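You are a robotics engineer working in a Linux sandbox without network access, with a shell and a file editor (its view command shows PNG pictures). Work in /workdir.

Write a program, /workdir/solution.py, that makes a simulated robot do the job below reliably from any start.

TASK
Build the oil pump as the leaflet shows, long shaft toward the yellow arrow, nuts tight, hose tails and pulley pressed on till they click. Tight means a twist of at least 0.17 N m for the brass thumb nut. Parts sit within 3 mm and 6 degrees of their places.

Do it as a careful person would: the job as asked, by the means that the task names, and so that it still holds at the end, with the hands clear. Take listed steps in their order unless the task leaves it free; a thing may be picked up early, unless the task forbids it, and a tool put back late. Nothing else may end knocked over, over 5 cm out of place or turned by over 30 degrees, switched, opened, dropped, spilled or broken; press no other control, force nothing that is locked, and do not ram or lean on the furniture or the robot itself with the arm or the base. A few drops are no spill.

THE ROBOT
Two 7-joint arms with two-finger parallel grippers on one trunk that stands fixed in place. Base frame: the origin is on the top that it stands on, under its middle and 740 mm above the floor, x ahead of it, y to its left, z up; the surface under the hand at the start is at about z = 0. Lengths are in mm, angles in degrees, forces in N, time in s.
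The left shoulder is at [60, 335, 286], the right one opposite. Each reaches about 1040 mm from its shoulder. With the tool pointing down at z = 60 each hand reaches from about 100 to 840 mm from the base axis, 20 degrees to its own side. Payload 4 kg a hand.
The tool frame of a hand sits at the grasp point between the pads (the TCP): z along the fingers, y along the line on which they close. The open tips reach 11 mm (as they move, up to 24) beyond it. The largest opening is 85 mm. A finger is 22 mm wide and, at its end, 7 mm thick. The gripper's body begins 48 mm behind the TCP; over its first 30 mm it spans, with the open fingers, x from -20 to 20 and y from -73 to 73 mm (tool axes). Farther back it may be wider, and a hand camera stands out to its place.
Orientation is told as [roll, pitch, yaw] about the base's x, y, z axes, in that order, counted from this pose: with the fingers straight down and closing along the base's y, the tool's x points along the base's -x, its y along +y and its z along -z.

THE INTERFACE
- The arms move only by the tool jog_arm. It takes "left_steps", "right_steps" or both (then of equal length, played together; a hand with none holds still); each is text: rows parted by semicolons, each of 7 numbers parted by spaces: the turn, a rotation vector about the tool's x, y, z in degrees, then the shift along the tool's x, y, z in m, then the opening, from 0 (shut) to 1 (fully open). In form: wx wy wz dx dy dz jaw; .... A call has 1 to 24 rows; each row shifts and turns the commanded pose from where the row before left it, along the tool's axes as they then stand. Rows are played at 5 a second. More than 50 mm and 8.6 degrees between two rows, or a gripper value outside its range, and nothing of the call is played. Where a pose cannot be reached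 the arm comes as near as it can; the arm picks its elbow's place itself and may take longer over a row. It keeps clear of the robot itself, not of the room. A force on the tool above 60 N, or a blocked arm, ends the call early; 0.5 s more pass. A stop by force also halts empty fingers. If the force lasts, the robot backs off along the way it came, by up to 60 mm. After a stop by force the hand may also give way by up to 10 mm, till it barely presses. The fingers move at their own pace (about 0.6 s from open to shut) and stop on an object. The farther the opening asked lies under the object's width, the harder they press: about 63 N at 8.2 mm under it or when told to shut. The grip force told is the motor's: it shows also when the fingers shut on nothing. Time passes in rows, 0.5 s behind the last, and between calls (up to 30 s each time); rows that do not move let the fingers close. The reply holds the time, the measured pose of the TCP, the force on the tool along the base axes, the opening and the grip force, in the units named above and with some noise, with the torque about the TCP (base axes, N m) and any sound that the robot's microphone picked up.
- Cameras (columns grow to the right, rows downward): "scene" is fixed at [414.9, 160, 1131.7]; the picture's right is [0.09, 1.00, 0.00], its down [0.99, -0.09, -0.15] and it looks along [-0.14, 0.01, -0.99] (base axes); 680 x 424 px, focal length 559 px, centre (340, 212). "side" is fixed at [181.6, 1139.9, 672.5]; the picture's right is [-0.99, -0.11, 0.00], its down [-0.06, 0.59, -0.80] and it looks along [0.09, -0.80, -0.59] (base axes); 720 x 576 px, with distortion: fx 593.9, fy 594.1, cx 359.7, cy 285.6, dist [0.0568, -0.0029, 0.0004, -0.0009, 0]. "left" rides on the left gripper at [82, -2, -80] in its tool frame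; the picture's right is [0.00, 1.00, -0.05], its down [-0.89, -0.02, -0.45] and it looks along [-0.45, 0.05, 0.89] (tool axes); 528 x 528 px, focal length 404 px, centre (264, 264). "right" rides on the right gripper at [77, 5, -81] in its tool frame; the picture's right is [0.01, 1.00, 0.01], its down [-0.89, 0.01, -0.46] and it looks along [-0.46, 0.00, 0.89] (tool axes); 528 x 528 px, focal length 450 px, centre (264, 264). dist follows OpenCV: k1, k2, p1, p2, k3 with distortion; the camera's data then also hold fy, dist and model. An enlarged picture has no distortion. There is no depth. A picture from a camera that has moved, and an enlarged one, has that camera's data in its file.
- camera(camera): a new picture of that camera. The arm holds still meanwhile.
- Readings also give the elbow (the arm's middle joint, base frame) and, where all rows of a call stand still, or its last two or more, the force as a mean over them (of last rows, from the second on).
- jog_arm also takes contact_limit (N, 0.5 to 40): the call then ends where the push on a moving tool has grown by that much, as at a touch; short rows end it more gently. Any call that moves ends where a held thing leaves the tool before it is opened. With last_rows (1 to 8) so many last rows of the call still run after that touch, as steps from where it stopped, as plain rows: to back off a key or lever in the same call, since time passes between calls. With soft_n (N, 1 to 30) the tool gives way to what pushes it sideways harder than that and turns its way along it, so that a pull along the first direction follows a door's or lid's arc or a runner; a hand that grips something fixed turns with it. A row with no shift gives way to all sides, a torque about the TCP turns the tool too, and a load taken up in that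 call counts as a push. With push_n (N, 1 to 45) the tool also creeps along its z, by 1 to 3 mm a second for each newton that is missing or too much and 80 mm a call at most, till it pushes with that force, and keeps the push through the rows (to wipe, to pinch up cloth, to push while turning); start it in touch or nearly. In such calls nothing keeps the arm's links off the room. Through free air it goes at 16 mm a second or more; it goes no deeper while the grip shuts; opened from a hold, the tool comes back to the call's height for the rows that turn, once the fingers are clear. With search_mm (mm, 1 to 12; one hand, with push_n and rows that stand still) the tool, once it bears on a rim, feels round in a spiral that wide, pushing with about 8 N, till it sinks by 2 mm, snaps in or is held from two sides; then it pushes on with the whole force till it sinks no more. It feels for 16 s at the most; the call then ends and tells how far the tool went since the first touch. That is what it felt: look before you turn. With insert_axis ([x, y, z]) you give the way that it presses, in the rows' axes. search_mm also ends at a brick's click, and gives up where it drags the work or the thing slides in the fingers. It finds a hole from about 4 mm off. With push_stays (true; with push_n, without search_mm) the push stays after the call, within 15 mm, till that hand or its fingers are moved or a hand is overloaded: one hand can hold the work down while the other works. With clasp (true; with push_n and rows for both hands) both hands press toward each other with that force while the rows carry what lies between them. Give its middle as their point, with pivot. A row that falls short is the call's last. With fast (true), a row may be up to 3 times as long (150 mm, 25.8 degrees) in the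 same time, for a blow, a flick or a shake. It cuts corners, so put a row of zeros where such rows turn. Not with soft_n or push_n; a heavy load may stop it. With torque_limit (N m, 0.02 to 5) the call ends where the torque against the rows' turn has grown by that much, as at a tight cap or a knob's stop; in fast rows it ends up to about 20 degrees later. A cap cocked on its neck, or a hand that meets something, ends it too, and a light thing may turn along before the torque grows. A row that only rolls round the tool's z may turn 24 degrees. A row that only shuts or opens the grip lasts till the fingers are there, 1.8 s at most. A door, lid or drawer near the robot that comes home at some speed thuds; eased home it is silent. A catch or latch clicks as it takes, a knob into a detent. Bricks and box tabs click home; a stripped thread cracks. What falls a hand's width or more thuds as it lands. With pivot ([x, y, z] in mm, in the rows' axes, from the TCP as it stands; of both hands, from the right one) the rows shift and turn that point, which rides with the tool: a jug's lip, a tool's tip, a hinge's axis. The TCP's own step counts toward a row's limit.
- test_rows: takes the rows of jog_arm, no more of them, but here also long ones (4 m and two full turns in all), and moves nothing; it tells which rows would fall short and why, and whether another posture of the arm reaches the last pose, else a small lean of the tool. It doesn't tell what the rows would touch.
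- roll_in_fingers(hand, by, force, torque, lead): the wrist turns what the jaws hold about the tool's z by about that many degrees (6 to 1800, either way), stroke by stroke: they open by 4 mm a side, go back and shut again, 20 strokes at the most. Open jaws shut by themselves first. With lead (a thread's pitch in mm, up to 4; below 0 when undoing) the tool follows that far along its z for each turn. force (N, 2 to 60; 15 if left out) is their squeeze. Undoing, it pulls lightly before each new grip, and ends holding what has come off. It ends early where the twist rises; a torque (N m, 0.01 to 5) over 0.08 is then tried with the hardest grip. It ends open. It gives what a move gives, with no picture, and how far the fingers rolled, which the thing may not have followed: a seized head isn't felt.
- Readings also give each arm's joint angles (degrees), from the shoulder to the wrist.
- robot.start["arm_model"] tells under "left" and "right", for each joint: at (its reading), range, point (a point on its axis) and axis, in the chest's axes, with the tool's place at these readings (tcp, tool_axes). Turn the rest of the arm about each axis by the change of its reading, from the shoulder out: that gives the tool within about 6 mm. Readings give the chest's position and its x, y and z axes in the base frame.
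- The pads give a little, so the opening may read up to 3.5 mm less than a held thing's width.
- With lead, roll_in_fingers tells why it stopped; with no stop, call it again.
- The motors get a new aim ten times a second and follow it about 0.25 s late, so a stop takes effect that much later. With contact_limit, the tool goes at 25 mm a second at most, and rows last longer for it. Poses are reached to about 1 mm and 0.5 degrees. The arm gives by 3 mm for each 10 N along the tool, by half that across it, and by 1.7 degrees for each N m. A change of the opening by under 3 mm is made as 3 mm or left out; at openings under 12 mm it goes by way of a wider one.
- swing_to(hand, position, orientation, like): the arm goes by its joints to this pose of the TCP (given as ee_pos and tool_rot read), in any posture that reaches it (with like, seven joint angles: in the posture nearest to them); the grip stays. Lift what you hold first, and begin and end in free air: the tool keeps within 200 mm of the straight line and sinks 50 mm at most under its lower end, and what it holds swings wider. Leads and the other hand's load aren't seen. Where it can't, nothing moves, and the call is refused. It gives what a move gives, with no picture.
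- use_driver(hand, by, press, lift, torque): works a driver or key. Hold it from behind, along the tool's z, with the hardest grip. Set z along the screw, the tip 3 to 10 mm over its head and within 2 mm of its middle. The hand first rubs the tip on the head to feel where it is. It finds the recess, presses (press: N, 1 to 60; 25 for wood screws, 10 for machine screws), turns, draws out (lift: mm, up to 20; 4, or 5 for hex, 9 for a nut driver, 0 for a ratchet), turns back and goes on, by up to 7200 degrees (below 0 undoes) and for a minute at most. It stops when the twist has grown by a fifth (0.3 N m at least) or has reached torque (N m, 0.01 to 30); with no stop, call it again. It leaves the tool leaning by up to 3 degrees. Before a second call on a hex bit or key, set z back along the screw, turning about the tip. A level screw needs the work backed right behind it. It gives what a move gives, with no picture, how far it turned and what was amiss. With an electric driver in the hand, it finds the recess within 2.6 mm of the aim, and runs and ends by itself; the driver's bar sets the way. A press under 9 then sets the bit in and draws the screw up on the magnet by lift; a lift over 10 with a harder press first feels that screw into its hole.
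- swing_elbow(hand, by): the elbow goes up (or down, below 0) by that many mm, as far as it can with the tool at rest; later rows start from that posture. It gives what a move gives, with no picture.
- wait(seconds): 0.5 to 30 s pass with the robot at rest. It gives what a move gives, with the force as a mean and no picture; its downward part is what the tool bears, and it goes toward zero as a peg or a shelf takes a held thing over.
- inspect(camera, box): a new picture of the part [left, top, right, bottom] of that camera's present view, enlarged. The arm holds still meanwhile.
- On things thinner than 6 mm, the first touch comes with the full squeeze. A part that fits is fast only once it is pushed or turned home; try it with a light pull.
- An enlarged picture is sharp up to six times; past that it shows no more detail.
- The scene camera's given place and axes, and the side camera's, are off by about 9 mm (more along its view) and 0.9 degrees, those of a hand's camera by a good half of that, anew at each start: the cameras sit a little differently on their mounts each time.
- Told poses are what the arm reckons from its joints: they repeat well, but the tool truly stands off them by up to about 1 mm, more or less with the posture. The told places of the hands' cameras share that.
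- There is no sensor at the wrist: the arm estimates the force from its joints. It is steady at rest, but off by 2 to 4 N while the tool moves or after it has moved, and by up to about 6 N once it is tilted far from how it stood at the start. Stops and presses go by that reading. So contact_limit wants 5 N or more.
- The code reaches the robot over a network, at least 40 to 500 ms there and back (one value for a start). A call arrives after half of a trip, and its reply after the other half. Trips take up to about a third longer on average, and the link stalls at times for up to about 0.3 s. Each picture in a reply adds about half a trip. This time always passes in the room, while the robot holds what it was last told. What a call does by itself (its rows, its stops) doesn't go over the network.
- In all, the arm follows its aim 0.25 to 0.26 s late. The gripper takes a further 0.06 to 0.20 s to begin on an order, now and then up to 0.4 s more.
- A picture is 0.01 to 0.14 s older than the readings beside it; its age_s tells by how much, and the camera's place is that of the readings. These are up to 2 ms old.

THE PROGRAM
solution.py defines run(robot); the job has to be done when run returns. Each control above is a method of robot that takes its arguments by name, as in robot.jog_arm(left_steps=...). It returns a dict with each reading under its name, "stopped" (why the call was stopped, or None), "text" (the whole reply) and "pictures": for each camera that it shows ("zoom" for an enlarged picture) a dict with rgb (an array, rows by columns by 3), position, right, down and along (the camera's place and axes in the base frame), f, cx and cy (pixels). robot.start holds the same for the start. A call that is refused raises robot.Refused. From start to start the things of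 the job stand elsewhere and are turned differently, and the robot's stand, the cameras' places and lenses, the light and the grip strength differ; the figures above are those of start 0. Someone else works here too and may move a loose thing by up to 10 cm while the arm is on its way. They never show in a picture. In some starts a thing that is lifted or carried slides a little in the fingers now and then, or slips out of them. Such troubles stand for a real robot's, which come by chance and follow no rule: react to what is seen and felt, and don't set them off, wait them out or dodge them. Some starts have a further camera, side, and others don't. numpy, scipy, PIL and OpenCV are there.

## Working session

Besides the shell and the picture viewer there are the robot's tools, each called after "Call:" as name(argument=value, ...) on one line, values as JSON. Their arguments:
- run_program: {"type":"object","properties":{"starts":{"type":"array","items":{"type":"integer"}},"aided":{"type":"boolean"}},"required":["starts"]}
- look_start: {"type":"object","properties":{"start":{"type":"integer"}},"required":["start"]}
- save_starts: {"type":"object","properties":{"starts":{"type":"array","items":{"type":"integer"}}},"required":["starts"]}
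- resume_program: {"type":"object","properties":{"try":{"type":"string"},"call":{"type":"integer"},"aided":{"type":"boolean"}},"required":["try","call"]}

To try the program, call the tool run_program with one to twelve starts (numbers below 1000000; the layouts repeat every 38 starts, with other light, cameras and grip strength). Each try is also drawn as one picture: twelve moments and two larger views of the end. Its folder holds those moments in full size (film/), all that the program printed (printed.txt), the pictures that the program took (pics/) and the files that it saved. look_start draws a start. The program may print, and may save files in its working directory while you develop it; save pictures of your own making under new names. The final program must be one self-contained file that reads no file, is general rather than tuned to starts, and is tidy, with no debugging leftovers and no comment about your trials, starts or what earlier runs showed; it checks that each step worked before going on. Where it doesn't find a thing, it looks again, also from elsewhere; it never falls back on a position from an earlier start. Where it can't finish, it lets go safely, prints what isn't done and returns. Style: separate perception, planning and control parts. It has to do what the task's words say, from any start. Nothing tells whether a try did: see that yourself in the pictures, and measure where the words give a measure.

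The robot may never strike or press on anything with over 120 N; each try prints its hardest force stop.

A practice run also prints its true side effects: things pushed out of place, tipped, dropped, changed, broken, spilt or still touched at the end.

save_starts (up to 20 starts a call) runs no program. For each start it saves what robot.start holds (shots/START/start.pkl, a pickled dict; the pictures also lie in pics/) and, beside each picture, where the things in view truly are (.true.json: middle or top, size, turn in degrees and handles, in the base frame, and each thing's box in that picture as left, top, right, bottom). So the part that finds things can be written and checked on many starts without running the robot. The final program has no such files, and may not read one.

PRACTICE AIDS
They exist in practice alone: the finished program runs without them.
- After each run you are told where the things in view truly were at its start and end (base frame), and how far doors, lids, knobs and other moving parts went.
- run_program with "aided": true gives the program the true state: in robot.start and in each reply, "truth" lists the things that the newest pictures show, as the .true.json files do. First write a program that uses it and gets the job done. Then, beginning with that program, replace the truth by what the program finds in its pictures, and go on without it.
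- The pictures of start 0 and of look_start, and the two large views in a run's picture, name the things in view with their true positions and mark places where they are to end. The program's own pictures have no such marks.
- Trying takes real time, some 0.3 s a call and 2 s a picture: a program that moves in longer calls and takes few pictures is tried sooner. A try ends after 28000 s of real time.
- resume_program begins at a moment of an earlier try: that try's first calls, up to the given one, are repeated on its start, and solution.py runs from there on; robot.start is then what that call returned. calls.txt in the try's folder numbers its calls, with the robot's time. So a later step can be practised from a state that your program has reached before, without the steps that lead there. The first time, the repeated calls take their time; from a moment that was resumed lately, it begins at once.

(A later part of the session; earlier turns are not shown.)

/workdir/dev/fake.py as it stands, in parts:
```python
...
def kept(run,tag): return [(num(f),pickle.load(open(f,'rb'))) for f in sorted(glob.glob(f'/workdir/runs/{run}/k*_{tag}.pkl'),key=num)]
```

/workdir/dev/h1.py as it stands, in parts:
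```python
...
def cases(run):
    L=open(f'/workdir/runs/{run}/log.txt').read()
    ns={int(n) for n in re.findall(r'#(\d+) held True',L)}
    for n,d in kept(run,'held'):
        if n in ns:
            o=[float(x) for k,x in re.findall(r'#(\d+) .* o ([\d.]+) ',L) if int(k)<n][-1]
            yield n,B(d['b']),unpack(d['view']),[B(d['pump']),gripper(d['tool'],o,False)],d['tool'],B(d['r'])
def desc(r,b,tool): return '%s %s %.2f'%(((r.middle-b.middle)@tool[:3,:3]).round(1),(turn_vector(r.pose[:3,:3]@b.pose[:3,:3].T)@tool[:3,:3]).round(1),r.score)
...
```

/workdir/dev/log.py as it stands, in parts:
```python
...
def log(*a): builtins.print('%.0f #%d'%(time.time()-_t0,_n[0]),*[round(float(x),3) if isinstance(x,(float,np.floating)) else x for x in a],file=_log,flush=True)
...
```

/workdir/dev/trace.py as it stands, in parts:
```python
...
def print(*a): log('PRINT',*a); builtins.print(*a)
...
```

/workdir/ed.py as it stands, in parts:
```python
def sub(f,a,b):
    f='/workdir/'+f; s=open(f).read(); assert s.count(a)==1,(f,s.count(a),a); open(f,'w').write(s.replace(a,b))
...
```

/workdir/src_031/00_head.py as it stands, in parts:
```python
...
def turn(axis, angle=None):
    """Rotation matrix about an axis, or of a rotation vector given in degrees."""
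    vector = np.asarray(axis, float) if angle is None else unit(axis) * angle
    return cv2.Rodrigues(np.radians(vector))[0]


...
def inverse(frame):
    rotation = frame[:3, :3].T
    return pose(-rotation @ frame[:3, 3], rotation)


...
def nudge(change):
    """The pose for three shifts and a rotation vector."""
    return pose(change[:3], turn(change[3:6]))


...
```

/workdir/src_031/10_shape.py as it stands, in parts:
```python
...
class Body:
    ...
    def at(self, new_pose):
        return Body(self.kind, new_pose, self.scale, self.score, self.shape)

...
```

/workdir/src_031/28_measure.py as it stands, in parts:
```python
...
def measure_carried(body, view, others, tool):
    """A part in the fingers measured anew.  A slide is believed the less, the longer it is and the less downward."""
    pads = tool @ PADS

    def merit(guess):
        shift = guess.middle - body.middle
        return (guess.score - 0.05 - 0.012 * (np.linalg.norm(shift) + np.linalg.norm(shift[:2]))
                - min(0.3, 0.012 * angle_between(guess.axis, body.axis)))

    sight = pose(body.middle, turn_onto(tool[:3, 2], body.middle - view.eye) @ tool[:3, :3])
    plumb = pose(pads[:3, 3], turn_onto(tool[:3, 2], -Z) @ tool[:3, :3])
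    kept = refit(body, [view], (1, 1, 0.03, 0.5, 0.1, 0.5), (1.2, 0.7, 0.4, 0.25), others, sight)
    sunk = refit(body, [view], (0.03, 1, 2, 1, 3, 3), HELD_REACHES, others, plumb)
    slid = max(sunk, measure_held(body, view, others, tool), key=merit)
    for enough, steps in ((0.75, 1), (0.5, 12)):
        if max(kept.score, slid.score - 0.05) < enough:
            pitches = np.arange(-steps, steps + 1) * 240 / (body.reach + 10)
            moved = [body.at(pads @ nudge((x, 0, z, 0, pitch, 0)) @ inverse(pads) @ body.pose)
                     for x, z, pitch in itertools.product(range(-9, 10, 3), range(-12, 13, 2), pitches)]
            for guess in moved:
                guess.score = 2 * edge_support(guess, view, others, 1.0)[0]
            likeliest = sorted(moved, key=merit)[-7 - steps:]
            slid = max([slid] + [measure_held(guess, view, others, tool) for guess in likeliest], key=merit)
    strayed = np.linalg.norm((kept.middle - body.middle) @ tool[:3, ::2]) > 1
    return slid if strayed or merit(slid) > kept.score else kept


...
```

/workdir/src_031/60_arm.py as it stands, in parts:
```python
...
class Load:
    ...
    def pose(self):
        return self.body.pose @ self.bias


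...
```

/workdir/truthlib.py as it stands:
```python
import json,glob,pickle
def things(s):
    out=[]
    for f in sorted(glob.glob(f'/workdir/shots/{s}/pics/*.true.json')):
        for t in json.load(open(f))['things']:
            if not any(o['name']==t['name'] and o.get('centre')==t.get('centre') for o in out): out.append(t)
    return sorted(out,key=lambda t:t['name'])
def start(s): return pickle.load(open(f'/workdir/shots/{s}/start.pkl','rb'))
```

```bash
cd /workdir && cat src/80_job.py
```

```text
# ======================================================================================
# The job
# ======================================================================================

ATTEMPTS = 14             # for each part
PRESS_FORCE = 43.0
NUT_TORQUES = ((6, 9), (0.42, 0.2))       # turns, and the twist then asked: weak pads may slip before the higher one


class Handling(Workcell):
    """Taking loose parts, and putting them down."""

    def __init__(self, robot):
        super().__init__(robot)
        self.last_seen = {}   # kind: where one went missing

    def miss(self, body, fallen=False):
        """Notes that a part is no longer where it was."""
        self.scene.loose = [other for other in self.scene.loose if np.linalg.norm(other.middle - body.middle) > 6]
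        self.last_seen[body.kind] = body.middle
        if fallen:
            self.scene.upset.add(body.kind)

    def choose(self, kind, place):
        """(part, grasp) for the next part of a kind: straight to its place if that goes well, else to the bench."""
        scene = self.scene
        if kind in self.last_seen:
            self.search(self.last_seen.pop(kind), 90, [kind], 4)
        if not any(body.kind == kind and scene.doubted(body) < 2 for body in scene.loose):
            self.search(scene.pump.middle, 500, [kind], 12)
        planners = [GraspPlanner(scene, self.ready_arms, body, place) for body in scene.loose if body.kind == kind]
        options = []
        for direct, planner in itertools.product((True, False), planners):
            body = planner.moving
            in_the_way = body.skin[:, 2].min() > scene.pump.pose[2, 3] - 15
            extra = 70 * scene.doubted(body) - 200 * in_the_way + 70 * (not direct)
            if all(cost > extra + 50 * (not direct) for cost, _, _ in options):
                grasp = planner.grasp(body, planner.seat_goals if direct else planner.bench_goals)
                options.append((grasp.cost + extra, body, grasp))
        cost, body, grasp = min(options, key=rating, default=(np.inf, None, None))
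        if np.isinf(cost):
            for planner in planners:
                self.miss(planner.moving)
                self.drag_free(planner.moving)
            raise Setback(f"no {PARTS[kind].name} was {'within reach' if planners else 'found'}")
        return body, grasp

    def toucher(self, points, loose=None):
        """(tool pose, arm) for laying shut fingers on one of these points; the pose is None if no hand can."""
        options = [(*plan_touch(self.scene, arm, points, 0, loose), arm) for arm in self.ready_arms]
        return min(options, key=lambda option: option[0] - 12 * (option[2] is self.last_used))[1:]

    def drag_free(self, body):
        """Draws a part that the fingers cannot get round toward the open, under their tips."""
        tops, step = plan_drag(self.scene, body)
        tool, arm = self.toucher(tops, body)
        if tool is not None:
            arm.jaw = 0.0
            self.go(arm, shifted(tool, 40 * Z))
            arm.grip(0)
            arm.approach(shifted(tool, -2 * Z), 3, 6)
            arm.play([bearing_down(arm.kinematics, shifted(arm.pose, share * step), 2)
                      for share in np.linspace(0, 1, 10)], contact_limit=15)
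            arm.rise(60)
            self.scene.upset.add(body.kind)

    def hover_over(self, body, grasp):
        """Brings the hand to where it looks at a part before taking it.  Onto a doubtful one it feels its way down."""
        scene, arm, hover = self.scene, grasp.arm, hovering(grasp.tool)
        try:
            if not scene.doubted(body):
                return self.go(arm, hover)
            way_up = ascent(arm.kinematics, hover, scene.bench + LOOK_OUT)
            self.go(arm, way_up[-1])
            if not arm.play(way_up[::-1] + [hover] * 2, contact_limit=10):
                arm.rise(30)
                raise Setback(f"something stood in the way of the {arm.hand} hand")
        except Setback:
            scene.doubts.append(body.middle)
            arm.shunned += [grasp.tool] * 5
            raise

    def take(self, body, grasp):
        """Looks at a part from close by, grips it and lifts it."""
        scene, arm = self.scene, grasp.arm
        arm.jaw, bench = grasp.opening, scene.bench
        arm.shunned.append(grasp.tool)
        self.hover_over(body, grasp)
        expected = grasp.body.at(shifted(grasp.body.pose, (scene.bench - bench) * Z))
        others = scene.bodies(body)
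        view = arm.close_up(expected.middle, expected.reach + (25 if body.kind in GEARS else 14))
        seen = recognise(expected, view, others)
        if seen.score < (0.27 if scene.doubted(body) else 0.42):
            scene.doubts.append(body.middle)
            self.miss(body)
            raise Setback(f"the {PARTS[body.kind].name} was not where it had been")
        scene.loose[scene.loose.index(body)] = seen
        if seen.kind != body.kind or gap(seen.pose, expected.pose)[1] > 45:
            arm.shunned.pop()
            seen.lead = 0.3
            raise Setback(f"the {PARTS[body.kind].name} had been mistaken")
        tool = carried_over(grasp.tool, grasp.body, seen)
        arm.approach(tool @ pose(-55 * Z), 20, 12)
        arm.approach(tool, 5, 9)
        if gap(arm.pose, tool)[0] < 3:
            arm.grip(0)
        if not 0.52 * grasp.width < arm.opening < grasp.width + 3:
            arm.grip(grasp.opening)
            arm.move(hovering(tool), 20)
            scene.doubts.append(seen.middle)
            self.miss(seen, fallen=True)
            raise Setback(f"the {PARTS[body.kind].name} was not gripped")
        arm.shunned.pop()
        scene.loose.remove(seen)
        view, others = arm.look(seen.middle, seen.reach + 4), others + [arm.fingers()]
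        held, bias = measure_held(seen, view, others, arm.pose), pose()
        if is_upright(seen):
            standing = measure_loose(seen, [view], others)
            held = measure_held(standing, view, others, arm.pose)
            if max(gap(held.pose, standing.pose)) < 3:
                bias = inverse(held.pose) @ standing.pose
        arm.load = Load(held.at(inverse(arm.pose) @ held.pose), bias, arm.opening)
        arm.move(shifted(arm.pose, 25 * Z), 6)

    def check_load(self, arm):
        """Measures how the part now sits in the fingers.  Tells whether that could be seen."""
        body = arm.load.body.at(arm.pose @ arm.load.body.pose)
        view = arm.look(body.middle, body.reach + 8)
        seen = measure_carried(body, view, [self.scene.pump, arm.fingers()], arm.pose)
        if seen.score > 0.3:
            arm.load.body = seen.at(inverse(arm.pose) @ seen.pose)
        return seen.score > 0.3

    def destination(self, arm, place, on_bench=False):
        """Where the part in the hand is best put, on its seat or on the bench; None if it cannot be."""
        held = arm.held()
        planner = GraspPlanner(self.scene, self.ready_arms, held, place)
        goals = planner.bench_goals if on_bench else planner.seat_goals
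        return planner.destination(arm, held, arm.pose, arm.opening, goals)[1]

    def put_down(self, arm, place):
        """Sets the part on the bench where it can best be taken again."""
        goal = self.destination(arm, place, on_bench=True)
        if goal is None:
            raise Setback(f"there was no room to put the {PARTS[arm.load.body.kind].name} down")
        arm.shunned.append(goal.pose @ inverse(arm.load.pose))
        self.go(arm, shifted(goal.pose, 25 * Z) @ inverse(arm.load.pose))
        self.check_load(arm)
        tool = goal.pose @ inverse(arm.load.pose)
        arm.approach(shifted(tool, 12 * Z), 5, 9)
        arm.approach(shifted(tool, -2.5 * Z), 2, 6)
        self.scene.loose.append(goal)
        arm.let_go()

    def fetch(self, kind, place):
        """(arm, goal) once a part of this kind is in a hand in such a way that it can go to its place."""
        for _ in range(4):
            for arm in self.ready_arms:
                if arm.load:
                    self.put_down(arm, place)
            body, grasp = self.choose(kind, place)
            self.take(body, grasp)
            goal = self.destination(grasp.arm, place) if grasp.direct else None
            if goal:
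                return grasp.arm, goal
        raise Setback(f"no hand could bring the {PARTS[kind].name} to its place")


class Assembly(Handling):
    """Fitting the parts to the pump, one after the other."""

    def build(self):
        self.get_ready()
        self.search(self.scene.pump.middle, 500, list(PARTS), 9)
        for kind, part in PARTS.items():
            for place in part.places:
                self.fit(kind, place)

    def fit(self, kind, place):
        """Fetches a part and puts it in, as often as it takes."""
        scene, yaw, trouble = self.scene, None, None
        for _ in range(ATTEMPTS):
            try:
                felt_home = False
                if yaw is None:
                    arm, goal = self.fetch(kind, place)
                    yaw, felt_home = self.insert(arm, place, goal)
                if self.make_sure(arm, kind, place, yaw, felt_home):
                    return
                yaw = None
                raise Setback(f"the {PARTS[kind].name} did not go home")
            except (Setback, self.robot.Refused) as setback:
                trouble = setback
                print(f"Trying again: {setback}.")
                if isinstance(setback, Dropped):
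                    self.miss(setback.body, fallen=True)
                    if np.linalg.norm(scene.pump.local(setback.body.pose[:3, 3])[:2] - place) < 8:
                        arm, yaw = self.last_used, scene.yaw_of(setback.body)
        raise trouble

    def make_sure(self, arm, kind, place, yaw, felt_home):
        """Tells by sight, touch and sound whether the part is home, after driving it there if need be."""
        scene, home = self.scene, PARTS[kind].home
        seen = self.examine(arm, kind, place, yaw)
        if seen and angle_between(seen.axis, Z) > 7:
            scene.loose.append(seen)
            return False
        rise = np.inf if seen is None else scene.pump.local(seen.pose[:3, 3])[2] - home
        if not (felt_home and rise < 2):
            rise = self.drive_home(kind, place, yaw, seen, felt_home)
        clicked = PARTS[kind].fit != "snap" or any(each.clicked for each in self.arms.values())
        if abs(rise) < 2 and clicked:
            scene.build_in(kind, place, seen or scene.seat(kind, place, yaw=yaw))
        elif abs(rise) < 2 or rise > 0 and seen:
            scene.loose.append(scene.seat(kind, place, home + rise, yaw))
        else:
            self.miss(scene.seat(kind, place), fallen=True)
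        return (kind, place) in scene.fitted

    def insert(self, arm, place, goal):
        """Puts the part in the hand into its place and lets go.  Gives its turn, and whether it was felt to go home."""
        scene, kind, part = self.scene, goal.kind, PARTS[goal.kind]
        arm.clicked = self.other(arm).clicked = False
        for attempt in range(3):
            yaw = scene.yaw_of(goal)
            if kind == "short gear":
                driving = heading(scene.fitted["long gear", SHAFTS[0]][:, 0])
                yaw += wrap(TOOTH_PITCH / 2 - driving - yaw, TOOTH_PITCH)

            def tool_at(height):
                return scene.seat(kind, place, height, yaw).pose @ inverse(arm.load.pose)

            self.go(arm, tool_at(part.mouth + 22), 100)
            if not self.check_load(arm):
                arm.shunned.append(tool_at(part.release))
            elif max(gap(tool_at(part.mouth + 22), arm.pose)) < 4 or self.still_fits(arm, place, yaw):
                arm.move(tool_at(part.mouth + 8), 8)
                around = scene.pump.world((*place, min(part.mouth, COVER_TOP)))
                view = arm.close_up(around, 50 if goal.reach < 60 else 100)
                scene.anchor(measure_pump(scene.pump, view, [arm.held()]).pose)
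                arm.approach(tool_at(part.mouth + 3), 5, 10)
                if self.lower_in(arm, part, tool_at, attempt):
                    if part.fit == "thread":
                        return yaw, self.run_down(arm, place)
                    arm.let_go()
                    return yaw, part.fit == "loose" or part.fit == "snap" and arm.clicked
                arm.shunned.append(tool_at(part.release))
                arm.move(raised(arm.pose, tool_at(part.mouth + 22)[2, 3]), 8)
            goal = self.destination(arm, place)
            if goal is None:
                break
        raise Setback(f"the {part.name} did not go in")

    def still_fits(self, arm, place, yaw):
        """Whether a part that has slid in the fingers can still be seated with this turn."""
        held = arm.held()
        planner = GraspPlanner(self.scene, self.ready_arms, held, place)
        tool = self.scene.seat(held.kind, place, planner.part.release, yaw).pose @ inverse(arm.load.pose)
        return bool(planner.seat_goals(held, arm.pose)) and np.isfinite(planner.release_cost(arm, tool, arm.opening))

    def lower_in(self, arm, part, tool_at, attempt):
        """Lowers the part into what guides it, feeling for the way.  Tells whether it is in far enough to let go."""
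        def height():
            return self.scene.pump.local(arm.held().pose[:3, 3])[2]

        def pressed():
            return arm.clicked or height() < part.release + (0.3 if part.fit == "tight" else -3)

        low_enough = {"loose": part.home + 1.5, "thread": part.mouth - 2.5}.get(part.fit, part.mouth - 3)
        arm.approach(tool_at(part.release - 1.5), 3, 8)
        for radius in (2.5, 4, 5.5):
            if height() < low_enough or part.fit != "loose" and radius > 2.5 and height() < part.mouth - 0.7:
                break
            arm.wiggle(arm.held().middle, radius, {TOOTH_PITCH: 20, 180: 2, 360: 2}.get(part.period, 0))
            arm.approach(shifted(arm.pose, Z * (part.release - 1.5 - height())), 3, 8)
        if part.fit in ("tight", "snap"):
            arm.press(PRESS_FORCE if height() < part.mouth + 0.5 + attempt else 15, pressed)
        if part.fit == "tight":
            low_enough = (part.mouth + part.release) / 2
        return height() < low_enough + 0.5 + attempt

    def run_down(self, arm, place):
        """Starts the nut in the fingers on its stud, screws it down and leaves it.  Tells whether it came tight."""
        centre, start = arm.held().middle, arm.pose
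        forward = plan_stroke(self.scene, arm, start)[1]
        arm.play([bearing_down(arm.kinematics, spun(start, centre, -angle), 2)
                  for angle in np.arange(0, min(forward, 190) + 1, 8)])
        arm.relax()
        arm.load = None
        return self.tighten(arm, place)

    def tighten(self, arm, place):
        """Turns the nut between the fingers, stroke by stroke, until the twist rises three times running."""
        pump, width, tight = self.scene.pump, 25 * self.scene.pump.scale, False
        arm.grip(width + 8)
        arm.move(pose(pump.world((*place, COVER_TOP + 12)) + fingertip(width) * Z,
                      turn_onto(arm.aim[:3, 2], -Z) @ arm.aim[:3, :3]), 5)
        back, forward = plan_stroke(self.scene, arm, arm.aim)
        stroke = np.clip(forward - back - 20, 40, 200)
        arm.roll(max(back, (back + forward - stroke) / 2 - 10))
        for turns in np.arange(0, 11, stroke / 360):
            torque, begin = float(np.interp(turns, *NUT_TORQUES)), arm.aim
            arm.grip(0)
            if not arm.roll(stroke, torque_limit=torque):
                tight = not any(arm.roll(12, 2, torque_limit=min(torque, 0.28)) for _ in range(2))
            arm.grip(width + 8)
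            if tight:
                break
            arm.roll(20 - (heading((inverse(begin) @ arm.aim)[:, 0]) + 20) % 360)
            if max(gap(arm.aim, begin)) > 0.5:
                arm.move(begin)
        arm.rise(45)
        return tight

    def examine(self, arm, kind, place, yaw):
        """The part as it is seen at its place, or None.  A second look is taken from another side."""
        scene = self.scene
        for look in range(2):
            seat = scene.seat(kind, place, yaw=yaw)
            if look or arm is not self.last_used or gap(arm.pose, seat.pose)[0] > 200:
                arm.jaw = 40.0
                self.go(arm, max(calibration_poses(scene, arm.kinematics, 70), key=lambda tool: gap(tool, arm.pose)[1]))
            view = arm.close_up(seat.middle, max(seat.reach + 15, 50))
            scene.anchor(measure_pump(scene.pump, view, [seat]).pose)
            others = [scene.pump.at(shifted(scene.pump.pose, -Z))]
            seen = measure_seated(scene.seat(kind, place, yaw=yaw), view, others)
            if (seen.score > 0.33 and (look or len(visible_edges(seen, view, others)) > 55)
                    and (kind != "bush" or is_bronze(view, seen.world(circle(8.2, 13.9))))):
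                return seen
        return None

    def drive_home(self, kind, place, yaw, seen, felt_home):
        """Presses or screws a part home.  Gives how far above home it is then felt; below it if it is not there."""
        scene, part = self.scene, PARTS[kind]
        if kind == "bush" and seen is None:
            return -np.inf
        force = PRESS_FORCE if part.fit in ("tight", "snap") else 22
        rise = max(self.press_on(scene.seat(kind, place, yaw=yaw), crown, force) for crown in part.crowns)
        if part.fit == "thread" and rise > -2 and (rise > 2 or not felt_home):
            self.tighten_anew(scene.seat(kind, place, part.home + rise), place)
            rise = self.press_on(scene.seat(kind, place), part.crowns[0], force)
        return rise

    def press_on(self, seat, crown, force):
        """Presses on a point of a part's top with shut fingers.  Gives how far above home that point then is."""
        scene, part, pump = self.scene, PARTS[seat.kind], self.scene.pump
        tool, arm = self.toucher([seat.world(crown)])
        if tool is None:
            raise Setback(f"no hand could press on the {part.name}")
        arm.jaw = 0.0
        self.go(arm, shifted(tool, (part.mouth - part.home + 20) * Z), 100)
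        tool = scene.pump.pose @ inverse(pump.pose) @ tool
        arm.grip(0)

        def rise():
            return (arm.pose[2, 3] - tool[2, 3]) / pump.scale

        arm.approach(shifted(tool, -3 * Z), 3, 8)
        if rise() > -2.5:
            arm.press(force, lambda: arm.clicked or rise() < (-3 if part.fit == "snap" else 0.3))
        felt = rise()
        arm.rise(50)
        return felt

    def tighten_anew(self, nut, place):
        """Backs a nut off a little, so that its thread can catch, and screws it down again."""
        scene = self.scene
        planner = GraspPlanner(scene, self.ready_arms, nut, place)
        grasp, pump = planner.grasp(nut, planner.seat_goals), scene.pump
        if np.isinf(grasp.cost):
            raise Setback("no hand could reach the nut")
        arm = grasp.arm
        goal = planner.destination(arm, nut, grasp.tool, grasp.width, planner.seat_goals)[1]
        tool = pose(nut.pose[:3, 3], goal.pose[:3, :3]) @ inverse(nut.pose) @ grasp.tool
        arm.jaw = grasp.width + 8
        self.go(arm, shifted(tool, 50 * Z), 100)
        if not arm.approach(scene.pump.pose @ inverse(pump.pose) @ tool, 5, 9):
            arm.rise(50)
            raise Setback("the fingers did not get round the nut")
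        back, forward = plan_stroke(scene, arm, arm.aim)
        arm.roll(forward)
        arm.grip(0)
        arm.roll(back - forward)
        if not self.tighten(arm, place):
            raise Setback("the nut did not come tight")

    def unfinished(self):
        fitted = self.scene.fitted if self.scene else {}
        return [part.name for kind, part in PARTS.items() for place in part.places if (kind, place) not in fitted]

    def clear_hands(self):
        """Puts down what is still held, and takes the hands away from the work."""
        for arm in self.ready_arms:
            for _ in range(3):
                if arm.load:
                    with contextlib.suppress(Setback):
                        self.put_down(arm, PARTS[arm.load.body.kind].places[0])
            if arm.load:
                with contextlib.suppress(Setback):
                    arm.approach(resting(arm.held(), self.scene.bench).pose @ inverse(arm.load.pose), 5, 7)
                    arm.let_go()
        if self.last_used:
            idle = self.other(self.last_used)
            busy = swept_spheres(idle.kinematics, [idle.joints])
            self.last_used.travel(plan_parking(self.scene, self.last_used, busy))


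def run(robot):
    job = Assembly(robot)
    try:
        job.build()
        print("The oil pump is built.")
    except (Setback, robot.Refused) as trouble:
        print(f"Stopped: {trouble}. Not fitted: {', '.join(job.unfinished())}.")
    with contextlib.suppress(Setback, robot.Refused):
        job.clear_hands()
```

```bash
cd /workdir && cat dev/h1.py; echo ------; cat dev/h2.py; echo ------; cat dev/h3.py; echo -----; cat dev/fake.py; ls runs/031_start1285 | grep held
```

```text
from fake import *
import re
def cases(run):
    L=open(f'/workdir/runs/{run}/log.txt').read()
    ns={int(n) for n in re.findall(r'#(\d+) held True',L)}
    for n,d in kept(run,'held'):
        if n in ns:
            o=[float(x) for k,x in re.findall(r'#(\d+) .* o ([\d.]+) ',L) if int(k)<n][-1]
            yield n,B(d['b']),unpack(d['view']),[B(d['pump']),gripper(d['tool'],o,False)],d['tool'],B(d['r'])
def desc(r,b,tool): return '%s %s %.2f'%(((r.middle-b.middle)@tool[:3,:3]).round(1),(turn_vector(r.pose[:3,:3]@b.pose[:3,:3].T)@tool[:3,:3]).round(1),r.score)
if __name__=='__main__':
  ims=[]
  for run,m in [('024_start60',138),('020_start46',203),('020_start50',565),('024_start60',219)]:
    for n,body,view,others,tool,r in cases(run):
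        if n!=m: continue
        pads = tool @ pose(17 * Z)
        sight = pose(body.middle, turn_onto(tool[:3, 2], body.middle - view.eye) @ tool[:3, :3])
        k = refit(body, [view], (1, 1, 0.03, 0.5, 0.1, 0.5), (1.2, 0.7, 0.4, 0.25), others, sight)
        s = refit(body, [view], (2, 1, 2, 0.5, 3, 3), (2.5, 1.5, 0.8, 0.4, 0.25), others, pads)
        print(run,n,'kept',desc(k,body,tool),'slid',desc(s,body,tool),'res',desc(r,body,tool))
        ims+=[draw(view,[s]),draw(view,[r])]
  from mont import mont; mont(ims,'/workdir/v/a.png',4,420)
------
from h1 import *
import os
for run in sorted(os.listdir('/workdir/runs')):
    if run[:3] not in('019','024','018'): continue
    L=open(f'/workdir/runs/{run}/log.txt').read()
    low=[(int(n),np.array(v.split(),float)) for n,v in re.findall(r'#(\d+) lowered \w+ \[(.*?)\]',L)]
    for n,body,view,others,tool,r in cases(run):
        if body.kind!=sys.argv[1]: continue
        nx=[(k,v) for k,v in low if n<k<n+25]
        if not nx: continue
        k,v=nx[0]; pump=others[0]; sh=(r.pose[:3,3]-body.pose[:3,3])@pump.pose[:3,:3]
        pl=min(PARTS[body.kind].places,key=lambda p:np.linalg.norm(v[:2]-p)); off=v[:2]-pl
        s=unit(body.middle-view.eye)@pump.pose[:3,:3]; h=unit(s[:2]); c=np.array([-h[1],h[0]])
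        wig=len(re.findall(r'#(%s) +jog_ . 24 '%'|'.join(map(str,range(n+1,k))),L))
        if np.linalg.norm(sh[:2])>float(sys.argv[2]) or wig or np.linalg.norm(off)>1.2: print(run,n,'tilt %2.0f sightz %.2f'%(angle_between(tool[:3,2],-Z),s[2]),'shift along %.1f across %.1f z %.1f | off along %.1f across %.1f'%(sh[:2]@h,sh[:2]@c,sh[2],off@h,off@c),'wig',wig,'%.2f'%r.score)
------
from h1 import *
import os
from multiprocessing import Pool
def one(run):
    out=[]
    L=open(f'/workdir/runs/{run}/log.txt').read()
    low=[(int(n),np.array(v.split(),float)) for n,v in re.findall(r'#(\d+) lowered \w+ \[(.*?)\]',L)]
    for n,body,view,others,tool,r in cases(run):
        if body.kind not in sys.argv[1:]: continue
        nx=[(k,v) for k,v in low if n<k<n+25]
        if not nx or re.search(r'#(%s) put down'%'|'.join(map(str,range(n-6,n))),L): continue
        k,v=nx[0]; pump=others[0]; R=pump.pose[:3,:3]
        pl=min(PARTS[body.kind].places,key=lambda p:np.linalg.norm(v[:2]-p)); off=v[:2]-pl
        if np.linalg.norm(off)>4: continue
        s=unit(body.middle-view.eye)@R; h=unit(s[:2])
        pads = tool @ pose(17 * Z)
        sight = pose(body.middle, turn_onto(tool[:3, 2], body.middle - view.eye) @ tool[:3, :3])
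        plumb = pose(pads[:3,3], turn_onto(tool[:3, 2], -Z) @ tool[:3, :3])
        C=[refit(body, [view], (1, 1, 0.03, 0.5, 0.1, 0.5), (1.2, 0.7, 0.4, 0.25), others, sight),
           refit(body, [view], (0.03, 1, 2, 1, 3, 3), (2.5, 1.5, 0.8, 0.4, 0.25), others, plumb),
           refit(body, [view], (1, 1, 0.03, 1, 1, 2), (2,1.2, 0.7, 0.4, 0.25), others, sight),
           r]
        e=[((c.pose[:3,3]-r.pose[:3,3])@R)[:2]@h+off@h for c in C]
        p=[(turn_vector(c.pose[:3,:3]@body.pose[:3,:3].T)@tool[:3,1]) for c in C]
        out.append((run,n,s[2],e,[c.score for c in C],p,[(c.middle-body.middle)[2] for c in C]))
    return out
if __name__=='__main__':
    O=sum(Pool(2).map(one,[r for r in sorted(os.listdir('/workdir/runs')) if r[:3] in('019','024','018')]),[])
    E=np.array([o[3] for o in O]); print(len(O),'mean',E.mean(0).round(2),'sd',E.std(0).round(2),'score',np.mean([o[4] for o in O],0).round(2),'pitch sd',np.std([o[5] for o in O],0).round(2))
    for o in O:
        if abs(np.array(o[3])-E.mean(0)).max()>1.3 or np.ptp(o[4])>.2: print(o[0][:3],o[0][9:],o[1],'%.1f'%o[2],np.round(o[3],1),np.round(o[4],2),np.round(o[5],1)[1:],np.round(o[6],1))
-----
# kinematic stand-in: exercises planning code offline
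import sys; sys.path.insert(0,'/workdir'); sys.path.insert(0,'/workdir/dev')
from tools import *
from truthlib import *
class R0:
    Refused=KeyError
    def __init__(s,n): s.start=start(n)
if __name__=='__main__':
  for n in range(38):
    t=time.time(); c=Workcell(R0(n))
    try: c.find_pump()
    except AttributeError: print(n,'needs look'); continue
    o=[]
    for a in c.arms.values():
        tp=touch_pose(c.scene,a.kinematics,8.)
        ps=calibration_poses(c.scene,a.kinematics)
        o.append((None if tp is None else round(angle_between(tp[:3,2],-Z)),[(round(float(reach_cost(a.kinematics,p)),0),round(c.scene.crowding(a.kinematics,a.kinematics.posture(p)))) for p in ps]))
    print(n,c.scene.pump.pose[:2,3],o,round(time.time()-t,1))
def staged(s):
    c=Assembly(R0(s)); scene,V,T,D=load(s); c.scene=scene; scene.loose=T
    for v in V:
        bare,top=bare_bench(v,scene.relief.likely_bench(scene.bench)); scene.relief.widen(v,top,scene.bench); scene.relief.carve(v,bare|v.cover([scene.pump]+T,12)&v.usable,scene.bench,2)
    for a in c.arms.values(): a.pump_pose=scene.pump.pose
    c.search=lambda *a:None; c.V=V
    return c
def B(t): return Body(t[0],t[1],t[2],t[3])
def put_state(c,S):
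    sc=c.scene=Scene(B(S['pump']),[a.kinematics.shoulder for a in c.arms.values()]) if c.scene is None else c.scene
    sc.pump=B(S['pump']); sc.loose=[B(t) for t in S['loose']]; sc.upset=set(S['upset']); sc.fitted={}
    for (k,p),f in S['fitted'].items(): sc.build_in(k,p,sc.seat(k,p,yaw=heading(f[:,0])))
def restore(run,n):
    """the job as it was at the last part begun at or before call n"""
    d=f'/workdir/runs/{run}/'; r=R0.__new__(R0); r.start=pickle.load(open(d+'start.pkl','rb')); c=Assembly(r)
    f=[f for f in sorted(glob.glob(d+'s[0-9]*.pkl'),key=num) if num(f)<=n][-1]; S=pickle.load(open(f,'rb'))
    if 'centre' in S: c.scene=Scene(Body('base',S['centre'],.96),[a.kinematics.shoulder for a in c.arms.values()])
    else:
        for a in c.arms.values(): a.move=lambda *x:None; a.look=lambda a=a:a.lens
        c.find_pump(r.start['pictures'])
    put_state(c,S); c.scene.relief.height=S['height'].astype(float); c.scene.relief.bench=S['bench']
    for h,v in S['arms'].items(): vars(c.arms[h]).update(v); c.arms[h].aim=c.arms[h].pose
    c.last_used=c.arms[S['last']]; c.search=lambda *a:None
    return c
def num(f): return int(f.split('/')[-1][1:].split('_')[0])
def kept(run,tag): return [(num(f),pickle.load(open(f,'rb'))) for f in sorted(glob.glob(f'/workdir/runs/{run}/k*_{tag}.pkl'),key=num)]
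d085_bush_held.jpg
d088_bush_held.jpg
d113_bush_held.jpg
d117_bush_held.jpg
d140_dowel_held.jpg
d146_dowel_held.jpg
d177_dowel_held.jpg
d180_dowel_held.jpg
d212_case_held.jpg
d215_case_held.jpg
d233_longgear_held.jpg
d239_longgear_held.jpg
d255_shortgear_held.jpg
d258_shortgear_held.jpg
d274_cover_held.jpg
d279_cover_held.jpg
d295_cover_held.jpg
d297_cover_held.jpg
d301_cover_held.jpg
d313_cover_held.jpg
d318_cover_held.jpg
d334_nut_held.jpg
d339_nut_held.jpg
d408_nut_held.jpg
d413_nut_held.jpg
d487_nut_held.jpg
d490_nut_held.jpg
d500_nut_held.jpg
d574_nut_held.jpg
d577_nut_held.jpg
d587_nut_held.jpg
d662_hosetail_held.jpg
d685_hosetail_held.jpg
d692_hosetail_held.jpg
d728_hosetail_held.jpg
d734_hosetail_held.jpg
d745_hosetail_held.jpg
d748_hosetail_held.jpg
d769_pulley_held.jpg
d774_pulley_held.jpg
k085_held.pkl
k088_held.pkl
k113_held.pkl
k117_held.pkl
k140_held.pkl
k146_held.pkl
k177_held.pkl
k180_held.pkl
k212_held.pkl
k215_held.pkl
k233_held.pkl
k239_held.pkl
k255_held.pkl
k258_held.pkl
k274_held.pkl
k279_held.pkl
k295_held.pkl
k297_held.pkl
k301_held.pkl
k313_held.pkl
k318_held.pkl
k334_held.pkl
k339_held.pkl
k408_held.pkl
k413_held.pkl
k487_held.pkl
k490_held.pkl
k500_held.pkl
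k574_held.pkl
k577_held.pkl
k587_held.pkl
k662_held.pkl
k685_held.pkl
k692_held.pkl
k728_held.pkl
k734_held.pkl
k745_held.pkl
k748_held.pkl
k769_held.pkl
k774_held.pkl
```

```bash
cd /workdir && cat L.sh; . ./L.sh; L 1285 262 345 | cut -c1-220
```

```text
L () 
{ 
    awk -v a=$2 -v b=$3 '{n=substr($2,2)+0} n>=a && n<=b' runs/031_start$1/log.txt | cut -d' ' -f2- | sed 's/, /,/g; s/  */ /g; s/torque_limit/tl/; s/contact_limit/cl/; s/ M \[[^]]*\]//; s/{.position.*like.:/like/; s/stopped in row/STOP/; s/(.* hand): the force on the tool changed.*/touch/' | cut -c1-175;
    echo
}
#262 jog_ l 8 {'cl': 8} t 477.8 [273.2,-238.0,74.2] [0.1,0.3,107.8] F [1.4,2.6,1.1] o 10.8 71.8 q3 -13.8 
#262 lowered True [-18.04 0.26 -12.45]
#263 jog_ l 1 t 478.6 [273.1,-237.7,74.2] [0.0,0.2,107.8] F [1.3,1.8,-2.0] o 10.8 72.6 q3 -13.7 
#264 jog_ l 1 t 480.1 [273.1,-238.1,74.4] [0.0,0.2,107.8] F [1.0,1.8,-0.6] o 19.2 0.2 q3 -13.7 
#265 jog_ l 4 t 481.6 [273.0,-238.4,119.9] [0.0,0.3,107.8] F [-0.8,0.0,0.1] o 19.2 0.1 q3 -14.3 
#266 pump [-0.15 0.2 0.07] score 0.807
#266 seated short gear [ 0.07 -0.02 0.7 ] [ 0.07 0.59 -1.11] score 0.88
#266 ===== cover (0,0)
#266 chosen left cost 21.86 direct True open 71.165 width 57.165 tilt 0.002 [398.27 -40.67 8.81]
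#267 jog_ l 9 t 484.8 [398.9,-40.7,118.2] [-0.1,0.2,98.9] F [-1.0,1.3,-2.2] o 71.3 0.0 q3 -17.7 
#268 recognise cover -> cover [ 1.6 -1.22 -0.12] ang 179.797 tilt 0.004 score 0.671
#268 PRINT Trying again: the pump cover had been mistaken.
#268 chosen left cost 25.944 direct True open 71.165 width 57.165 tilt 0.004 [399.87 -41.88 8.35]
#269 jog_ l 3 t 486.7 [399.6,-42.2,118.1] [-0.1,0.1,99.4] F [0.4,0.9,0.2] o 71.3 0.1 q3 -17.5 
#270 recognise cover -> cover [ 0.14 0.11 -0.12] ang 0.051 tilt 0.006 score 0.672
#271 jog_ l 2 {'cl': 12} t 489.1 [400.0,-41.8,82.6] [-0.1,0.1,99.4] F [-0.6,2.2,-0.4] o 71.3 0.1 q3 -16.6 
#272 jog_ l 11 {'cl': 9} t 491.9 [400.0,-41.7,27.5] [-0.1,0.1,99.4] F [-1.1,1.1,-1.4] o 71.3 0.1 q3 -14.8 
#273 jog_ l 1 t 493.6 [400.2,-41.7,27.7] [-0.1,0.1,99.4] F [0.1,2.5,1.7] o 57.4 70.3 q3 -14.8 
#274 held False [-0.57 0.13 0.34] [0.05 0.27 0.03] score 0.556
#274 held False [-0.11 0.02 0.29] [ 0.05 0.27 -0.04] score 0.556
#275 jog_ l 6 t 495.9 [400.3,-41.9,52.6] [-0.1,0.1,99.4] F [0.8,2.2,-1.8] o 57.4 70.7 q3 -15.7 
#276 jog_ l 3 t 497.3 [400.0,-42.3,182.8] [-0.1,0.1,99.4] F [-0.2,1.5,-2.0] o 57.4 70.3 q3 -19.1 
#277 swin l 1 like [68.6,44.2,0.0,63.5,-0.1,72.2,115.9]} t 502.7 [274.8,-223.5,182.2] [-0.4,0.2,-4.5] F [0.2,2.5,-2.4] o 56.7 67.7 q3 -2.6 
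#278 jog_ l 3 t 504.0 [274.4,-222.9,146.7] [-0.4,0.2,-4.4] F [-0.1,2.5,-1.8] o 56.7 67.9 q3 -3.0 
#279 held True [-2.24 -0.35 -0.86] [-0.02 -0.99 -0.05] score 0.316
#280 jog_ l 3 t 527.1 [272.2,-222.2,132.6] [0.1,0.8,-4.4] F [0.4,1.5,-2.0] o 56.7 67.9 q3 -3.3 
#281 pump [-0. -0.04 0.06] score 0.739
#282 jog_ l 1 {'cl': 10} t 528.6 [272.5,-222.4,127.9] [0.0,1.3,-4.4] F [-0.6,1.7,-2.3] o 56.7 67.5 q3 -3.6 
#283 jog_ l 18 {'cl': 8} t 532.0 [273.3,-222.9,96.3] [-0.2,1.2,-4.4] F [-0.7,1.5,-2.0] o 56.7 67.9 q3 -4.0 STOP 14 touch
#284 jog_ l 24 t 537.4 [273.0,-222.1,96.0] [-0.3,1.0,-4.7] F [-0.7,0.0,2.8] o 56.7 66.9 q3 -4.6 
#285 jog_ l 1 t 538.3 [273.0,-222.0,95.9] [-0.3,1.1,-4.6] F [0.2,0.4,2.8] o 56.7 66.6 q3 -4.6 
#286 jog_ l 8 {'cl': 8} t 539.5 [273.1,-222.4,95.9] [-0.2,1.1,-4.6] F [0.1,0.3,-0.8] o 56.7 66.6 q3 -4.7 STOP 3 touch
#287 jog_ l 24 t 544.9 [272.8,-221.7,95.6] [-0.3,0.9,-4.8] F [1.5,1.9,1.6] o 56.7 65.0 q3 -5.2 
#288 jog_ l 1 t 545.8 [272.9,-221.5,95.7] [-0.3,0.9,-4.8] F [-0.1,2.0,-0.1] o 56.4 65.1 q3 -5.2 
#289 jog_ l 8 {'cl': 8} t 547.0 [272.8,-222.1,95.4] [-0.2,0.9,-4.7] F [-0.4,2.2,-2.9] o 56.4 64.7 q3 -5.4 STOP 3 touch
#290 jog_ l 24 t 552.5 [271.8,-221.8,95.2] [-0.3,1.0,-4.9] F [-0.7,2.6,3.2] o 56.1 61.9 q3 -6.2 
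#291 jog_ l 1 t 553.4 [271.9,-221.4,95.2] [-0.2,1.1,-4.8] F [-0.2,1.8,-1.6] o 56.1 61.7 q3 -6.2 
#292 jog_ l 8 {'cl': 8} t 554.7 [271.8,-222.0,95.2] [-0.2,1.1,-4.8] F [-0.6,2.4,-1.0] o 56.1 61.8 q3 -6.4 STOP 4 touch
#292 lowered False [ 0.27 0.99 40.26]
#293 jog_ l 8 t 557.0 [272.8,-222.1,145.2] [-0.2,1.0,-4.8] F [0.0,-0.2,-3.0] o 56.1 61.4 q3 -7.2 
#294 jog_ l 3 t 558.2 [272.8,-222.2,145.6] [-0.2,1.0,-4.8] F [0.1,-0.3,-3.0] o 56.1 61.2 q3 -7.2 
#295 held True [-0.9 -0.27 -0.57] [-0.01 -2.79 5.3 ] score 0.285
#296 jog_ l 3 t 580.2 [272.8,-222.2,145.5] [-0.2,1.0,-4.8] F [0.0,-0.3,-2.9] o 56.1 61.6 q3 -7.2 
#297 held True [-0.68 -0.28 -0.87] [-0.23 -3.05 4.62] score 0.248
#297 PRINT Trying again: the pump cover did not go in.
#297 put down
#298 jog_ l 1 t 603.5 [273.3,-222.1,185.9] [-0.2,1.1,-4.8] F [0.7,1.3,-2.2] o 56.1 61.2 q3 -7.8 
#299 swin l 1 like [24.5,24.5,0.0,98.8,1.2,56.2,-55.2]} t 612.8 [461.9,150.9,186.6] [0.0,1.0,-150.1] F [-0.2,1.0,-1.8] o 56.1 61.4 q3 0.7 
#300 jog_ l 5 t 614.4 [461.3,151.1,52.2] [0.0,0.9,-150.1] F [0.4,0.6,-2.1] o 56.1 61.5 q3 1.0 
#301 held True [ 0.07 0.14 -0.74] [-0.5 1.46 4.33] score 0.237
#302 jog_ l 3 {'cl': 9} t 625.1 [462.7,151.3,39.1] [0.0,0.9,-150.1] F [-0.7,1.0,-1.8] o 56.1 60.7 q3 1.0 
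#303 jog_ l 8 {'cl': 6} t 627.6 [462.4,150.9,26.6] [0.0,0.9,-150.1] F [-0.4,1.6,-1.3] o 56.1 61.4 q3 1.1 STOP 8 touch
#304 jog_ l 1 t 628.7 [462.6,150.8,26.9] [0.0,1.0,-150.1] F [-0.4,1.1,-0.1] o 64.5 0.0 q3 1.1 
#305 jog_ l 4 t 630.1 [463.1,150.4,72.2] [0.0,1.0,-150.1] F [-0.4,0.9,-1.7] o 64.5 0.0 q3 1.3 
#305 chosen left cost 25.388 direct True open 71.165 width 57.165 tilt 0.0 [460. 150. 8.67]
#306 jog_ l 3 t 631.7 [463.0,150.5,186.6] [0.0,1.0,-150.1] F [-0.3,-0.2,-0.9] o 71.3 0.0 q3 1.6 
#307 swin l 1 like [24.1,24.7,0.0,98.5,-0.0,56.8,126.1]} t 641.5 [459.7,150.0,186.5] [-0.1,-0.1,29.9] F [0.2,0.0,-1.1] o 71.3 0.0 q3 -3.4 
#308 jog_ l 4 t 642.9 [459.6,150.2,118.0] [0.0,0.0,29.9] F [0.3,1.3,-0.8] o 71.3 0.0 q3 -2.1 
#309 recognise cover -> cover [ 2.2 0.25 -0.07] ang 13.11 tilt 0.002 score 0.651
#310 jog_ l 2 {'cl': 12} t 645.8 [461.8,150.3,82.5] [0.1,0.0,16.9] F [0.1,2.2,-0.3] o 71.3 0.1 q3 -5.8 
#311 jog_ l 11 {'cl': 9} t 648.6 [462.0,150.4,27.9] [0.1,0.0,16.9] F [-0.3,2.0,-0.6] o 71.3 0.1 q3 -5.3 
#312 jog_ l 1 t 650.4 [462.1,150.3,28.3] [0.0,0.0,16.9] F [1.3,0.8,-0.7] o 57.4 70.3 q3 -5.3 
#313 held False [-0.3 0.06 0.75] [ 0.22 0.02 -0.14] score 0.573
#313 held False [-0.31 -0.09 0.69] [ 0.23 0.02 -0.05] score 0.573
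#314 jog_ l 6 t 652.6 [462.3,150.1,53.9] [0.0,0.0,16.9] F [-0.6,-0.2,-4.0] o 57.4 71.0 q3 -4.9 
#315 jog_ l 3 t 654.0 [462.3,149.9,183.6] [0.1,0.0,16.9] F [-0.8,-0.1,-2.7] o 57.4 70.6 q3 -6.1 
#316 swin l 1 like [68.6,44.2,0.0,63.4,-0.0,72.3,-64.0]} t 664.9 [275.3,-222.2,182.4] [-0.1,-0.1,175.2] F [0.3,1.6,-2.2] o 57.4 70.3 q3 0.1 
#317 jog_ l 3 t 666.1 [274.8,-222.6,146.8] [-0.1,-0.1,175.2] F [-0.3,2.1,-1.6] o 57.4 70.6 q3 0.1 
#318 held True [-0.05 -0.07 -0.05] [-0.03 0.03 0.05] score 0.521
#319 jog_ l 3 t 670.7 [275.0,-221.8,133.8] [-0.2,-0.1,175.2] F [0.1,0.6,-2.6] o 57.4 70.4 q3 0.1 
#320 pump [-0.03 0.07 0.11] score 0.823
#321 jog_ l 1 {'cl': 10} t 671.9 [275.1,-222.7,129.2] [-0.1,-0.1,175.6] F [-0.1,1.3,-2.5] o 57.4 70.7 q3 0.2 
#322 jog_ l 18 {'cl': 8} t 676.2 [275.5,-222.6,78.7] [0.3,0.0,175.6] F [-0.6,3.0,4.7] o 57.4 70.6 q3 0.1 
#322 lowered True [-0.13 -0.52 21.3 ]
#323 jog_ l 1 t 677.0 [275.5,-222.6,78.7] [0.3,0.0,175.6] F [-0.6,1.7,0.6] o 57.4 69.6 q3 0.1 
#324 jog_ l 1 t 678.1 [275.3,-222.7,77.4] [0.3,-0.1,175.6] F [0.2,0.3,0.1] o 65.7 0.0 q3 0.1 
#325 jog_ l 4 t 679.5 [275.6,-223.3,121.5] [0.3,-0.1,175.6] F [0.2,0.5,-0.4] o 65.7 0.0 q3 0.2 
#326 pump [ 0.06 0.08 -0.01] score 0.801
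#326 seated cover [-0.21 0.17 0.38] [-0.11 0.12 0.16] score 0.594
#326 ===== nut (50,34)
#326 chosen right cost 31.81 direct True open 37.125 width 23.125 tilt 0.0 [ 363.46 -498.92 6.48]
#327 jog_ l 16 t 686.4 [425.2,233.2,368.8] [0.3,-0.2,-114.7] F [-0.5,1.8,-0.2] o 65.7 0.0 q3 21.0 
#328 jog_ l 2 t 687.4 [427.0,231.6,369.9] [-0.1,0.1,-115.1] F [0.6,-0.4,-0.7] o 65.7 0.1 q3 20.9 
#329 jog_ r 14 t 690.9 [362.7,-497.8,120.9] [0.1,-0.1,135.2] F [2.6,0.1,0.7] o 37.2 0.0 q3 -16.7 
#330 recognise nut -> nut [0.52 0.36 0.01] ang 0.014 tilt 0.0 score 0.9
#331 jog_ r 2 {'cl': 12} t 693.3 [364.3,-499.1,84.2] [-0.2,0.1,135.1] F [1.8,-0.3,2.2] o 37.2 0.1 q3 -14.5 
#332 jog_ r 11 {'cl': 9} t 696.1 [364.1,-499.1,29.0] [-0.2,0.1,135.1] F [0.6,0.2,1.4] o 37.2 0.0 q3 -9.8 
#333 jog_ r 1 t 697.4 [364.1,-499.1,29.3] [-0.2,0.1,135.1] F [0.6,-0.1,1.8] o 22.9 71.6 q3 -9.8 
#334 held False [ 0.51 0.12 -1. ] [-0.01 0.48 -0.01] score 0.842
#334 held False [ 0.87 0.02 -0.96] [-0. 0.49 -0. ] score 0.842
#335 jog_ r 6 t 699.5 [364.2,-499.3,53.8] [-0.2,0.1,135.1] F [0.9,1.1,-0.6] o 22.9 72.6 q3 -11.7 
#336 jog_ r 3 t 700.9 [364.4,-499.5,181.9] [-0.2,0.1,135.1] F [1.0,-0.4,-1.3] o 22.9 71.7 q3 -19.3 
#337 swin r 1 like [39.6,2.3,0.0,130.9,-0.2,47.0,60.5]} t 705.9 [247.6,-172.0,181.5] [-0.1,0.4,-80.1] F [1.0,-0.9,-0.1] o 22.9 70.9 q3 -10.0 
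#338 jog_ r 4 t 707.4 [247.3,-171.0,118.1] [-0.3,0.2,-80.1] F [0.8,-0.9,-1.4] o 22.9 71.6 q3 -9.9 
#339 held True [-0.3 -0.16 -0.24] [ 0.1 -0.01 -0.01] score 0.817
#340 jog_ r 3 t 708.9 [247.6,-171.8,105.7] [-0.3,0.2,-80.2] F [1.7,-0.8,-0.7] o 22.9 71.5 q3 -9.5 
#341 pump [ 0. -0.05 0.04] score 0.615
#342 jog_ r 1 {'cl': 10} t 710.3 [248.3,-171.2,100.8] [-0.3,0.2,-80.2] F [0.4,-0.6,0.8] o 22.9 71.9 q3 -9.2 
#343 jog_ r 5 {'cl': 8} t 712.0 [247.5,-171.7,95.5] [-0.1,0.1,-80.2] F [0.2,0.3,-0.8] o 22.9 71.8 q3 -8.8 STOP 5 touch
#343 lowered True [49.53 34.26 38.4 ]
#344 jog_ r 22 t 717.1 [247.6,-172.9,95.1] [-0.3,-0.1,112.4] F [2.1,5.1,3.2] o 22.9 71.8 q3 38.4 
#345 jog_ r 1 t 717.9 [247.7,-172.8,95.1] [-0.2,0.0,112.3] F [2.9,3.0,2.2] o 22.9 71.2 q3 38.5 
```

```bash
cd /workdir && export OMP_NUM_THREADS=1 && python3 - <<'E'
from ed import *
sub('src/28_measure.py',"""    for enough, steps in ((0.75, 1), (0.5, 12)):
        if max(kept.score, slid.score - 0.05) < enough:
            pitches = np.arange(-steps, steps + 1) * 240 / (body.reach + 10)
            moved = [body.at(pads @ nudge((x, 0, z, 0, pitch, 0)) @ inverse(pads) @ body.pose)
                     for x, z, pitch in itertools.product(range(-9, 10, 3), range(-12, 13, 2), pitches)]
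""","""    for enough, axis, steps in ((0.75, Y, 1), (0.4, Z, 7), (0.5, Y, 12)):
        if max(kept.score, slid.score - 0.05) < enough:
            angles = np.arange(-steps, steps + 1) * 240 / (body.reach + 10)
            moved = [body.at(pads @ pose((x, 0, z), turn(axis * angle)) @ inverse(pads) @ body.pose)
                     for x, z, angle in itertools.product(range(-9, 10, 3), range(-12, 13, 2), angles)]
""")
E
python3 build.py dev/log.py dev/trace.py; cat > dev/h4.py <<'E'
from h1 import *
import os
from multiprocessing import Pool
def one(run):
    out=[]
    for n,body,view,others,tool,r in cases(run):
        if r.score>0.47: continue
        t=time.time(); new=measure_carried(body,view,others,tool)
        out.append('%s %d %s old %s | new %s  %.0fs'%(run,n,body.kind,desc(r,body,tool),desc(new,body,tool),time.time()-t))
    return out
if __name__=='__main__':
    for o in sum(Pool(2).map(one,[r for r in sorted(os.listdir('/workdir/runs')) if r[:3] in sys.argv[1:] and os.path.exists(f'/workdir/runs/{r}/log.txt')],1),[]): print(o)
E
cd dev && timeout 560 python3 h4.py 031 029 027
```

```text
027_start1150 164 dowel old [-0.4 -0.1 -0.3] [ 0.1 -0.  -0. ] 0.41 | new [-0.4 -0.1 -0.3] [ 0.1 -0.  -0. ] 0.41  0s
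029_start1203 254 cover old [-0.1 -0.2 -0.1] [-0. -0.  0.] 0.46 | new [-0.1 -0.2 -0.1] [-0. -0.  0.] 0.46  12s
031_start1285 279 cover old [-2.2 -0.4 -0.9] [-0. -1. -0.] 0.32 | new [-0.5 -0.2 -0. ] [-0.1 -0.2  6.5] 0.54  20s
031_start1285 295 cover old [-0.9 -0.3 -0.6] [-0.  -2.8  5.3] 0.28 | new [ 1.7  0.1 -0.2] [-0.2 -0.2 12.9] 0.55  9s
031_start1285 297 cover old [-0.7 -0.3 -0.9] [-0.2 -3.1  4.6] 0.25 | new [ 1.7  0.1 -0.2] [-0.2 -0.2 13. ] 0.55  21s
031_start1285 301 cover old [ 0.1  0.1 -0.7] [-0.5  1.5  4.3] 0.24 | new [ 1.8  0.3 -0.3] [-0.3 -0.  13. ] 0.57  8s
```

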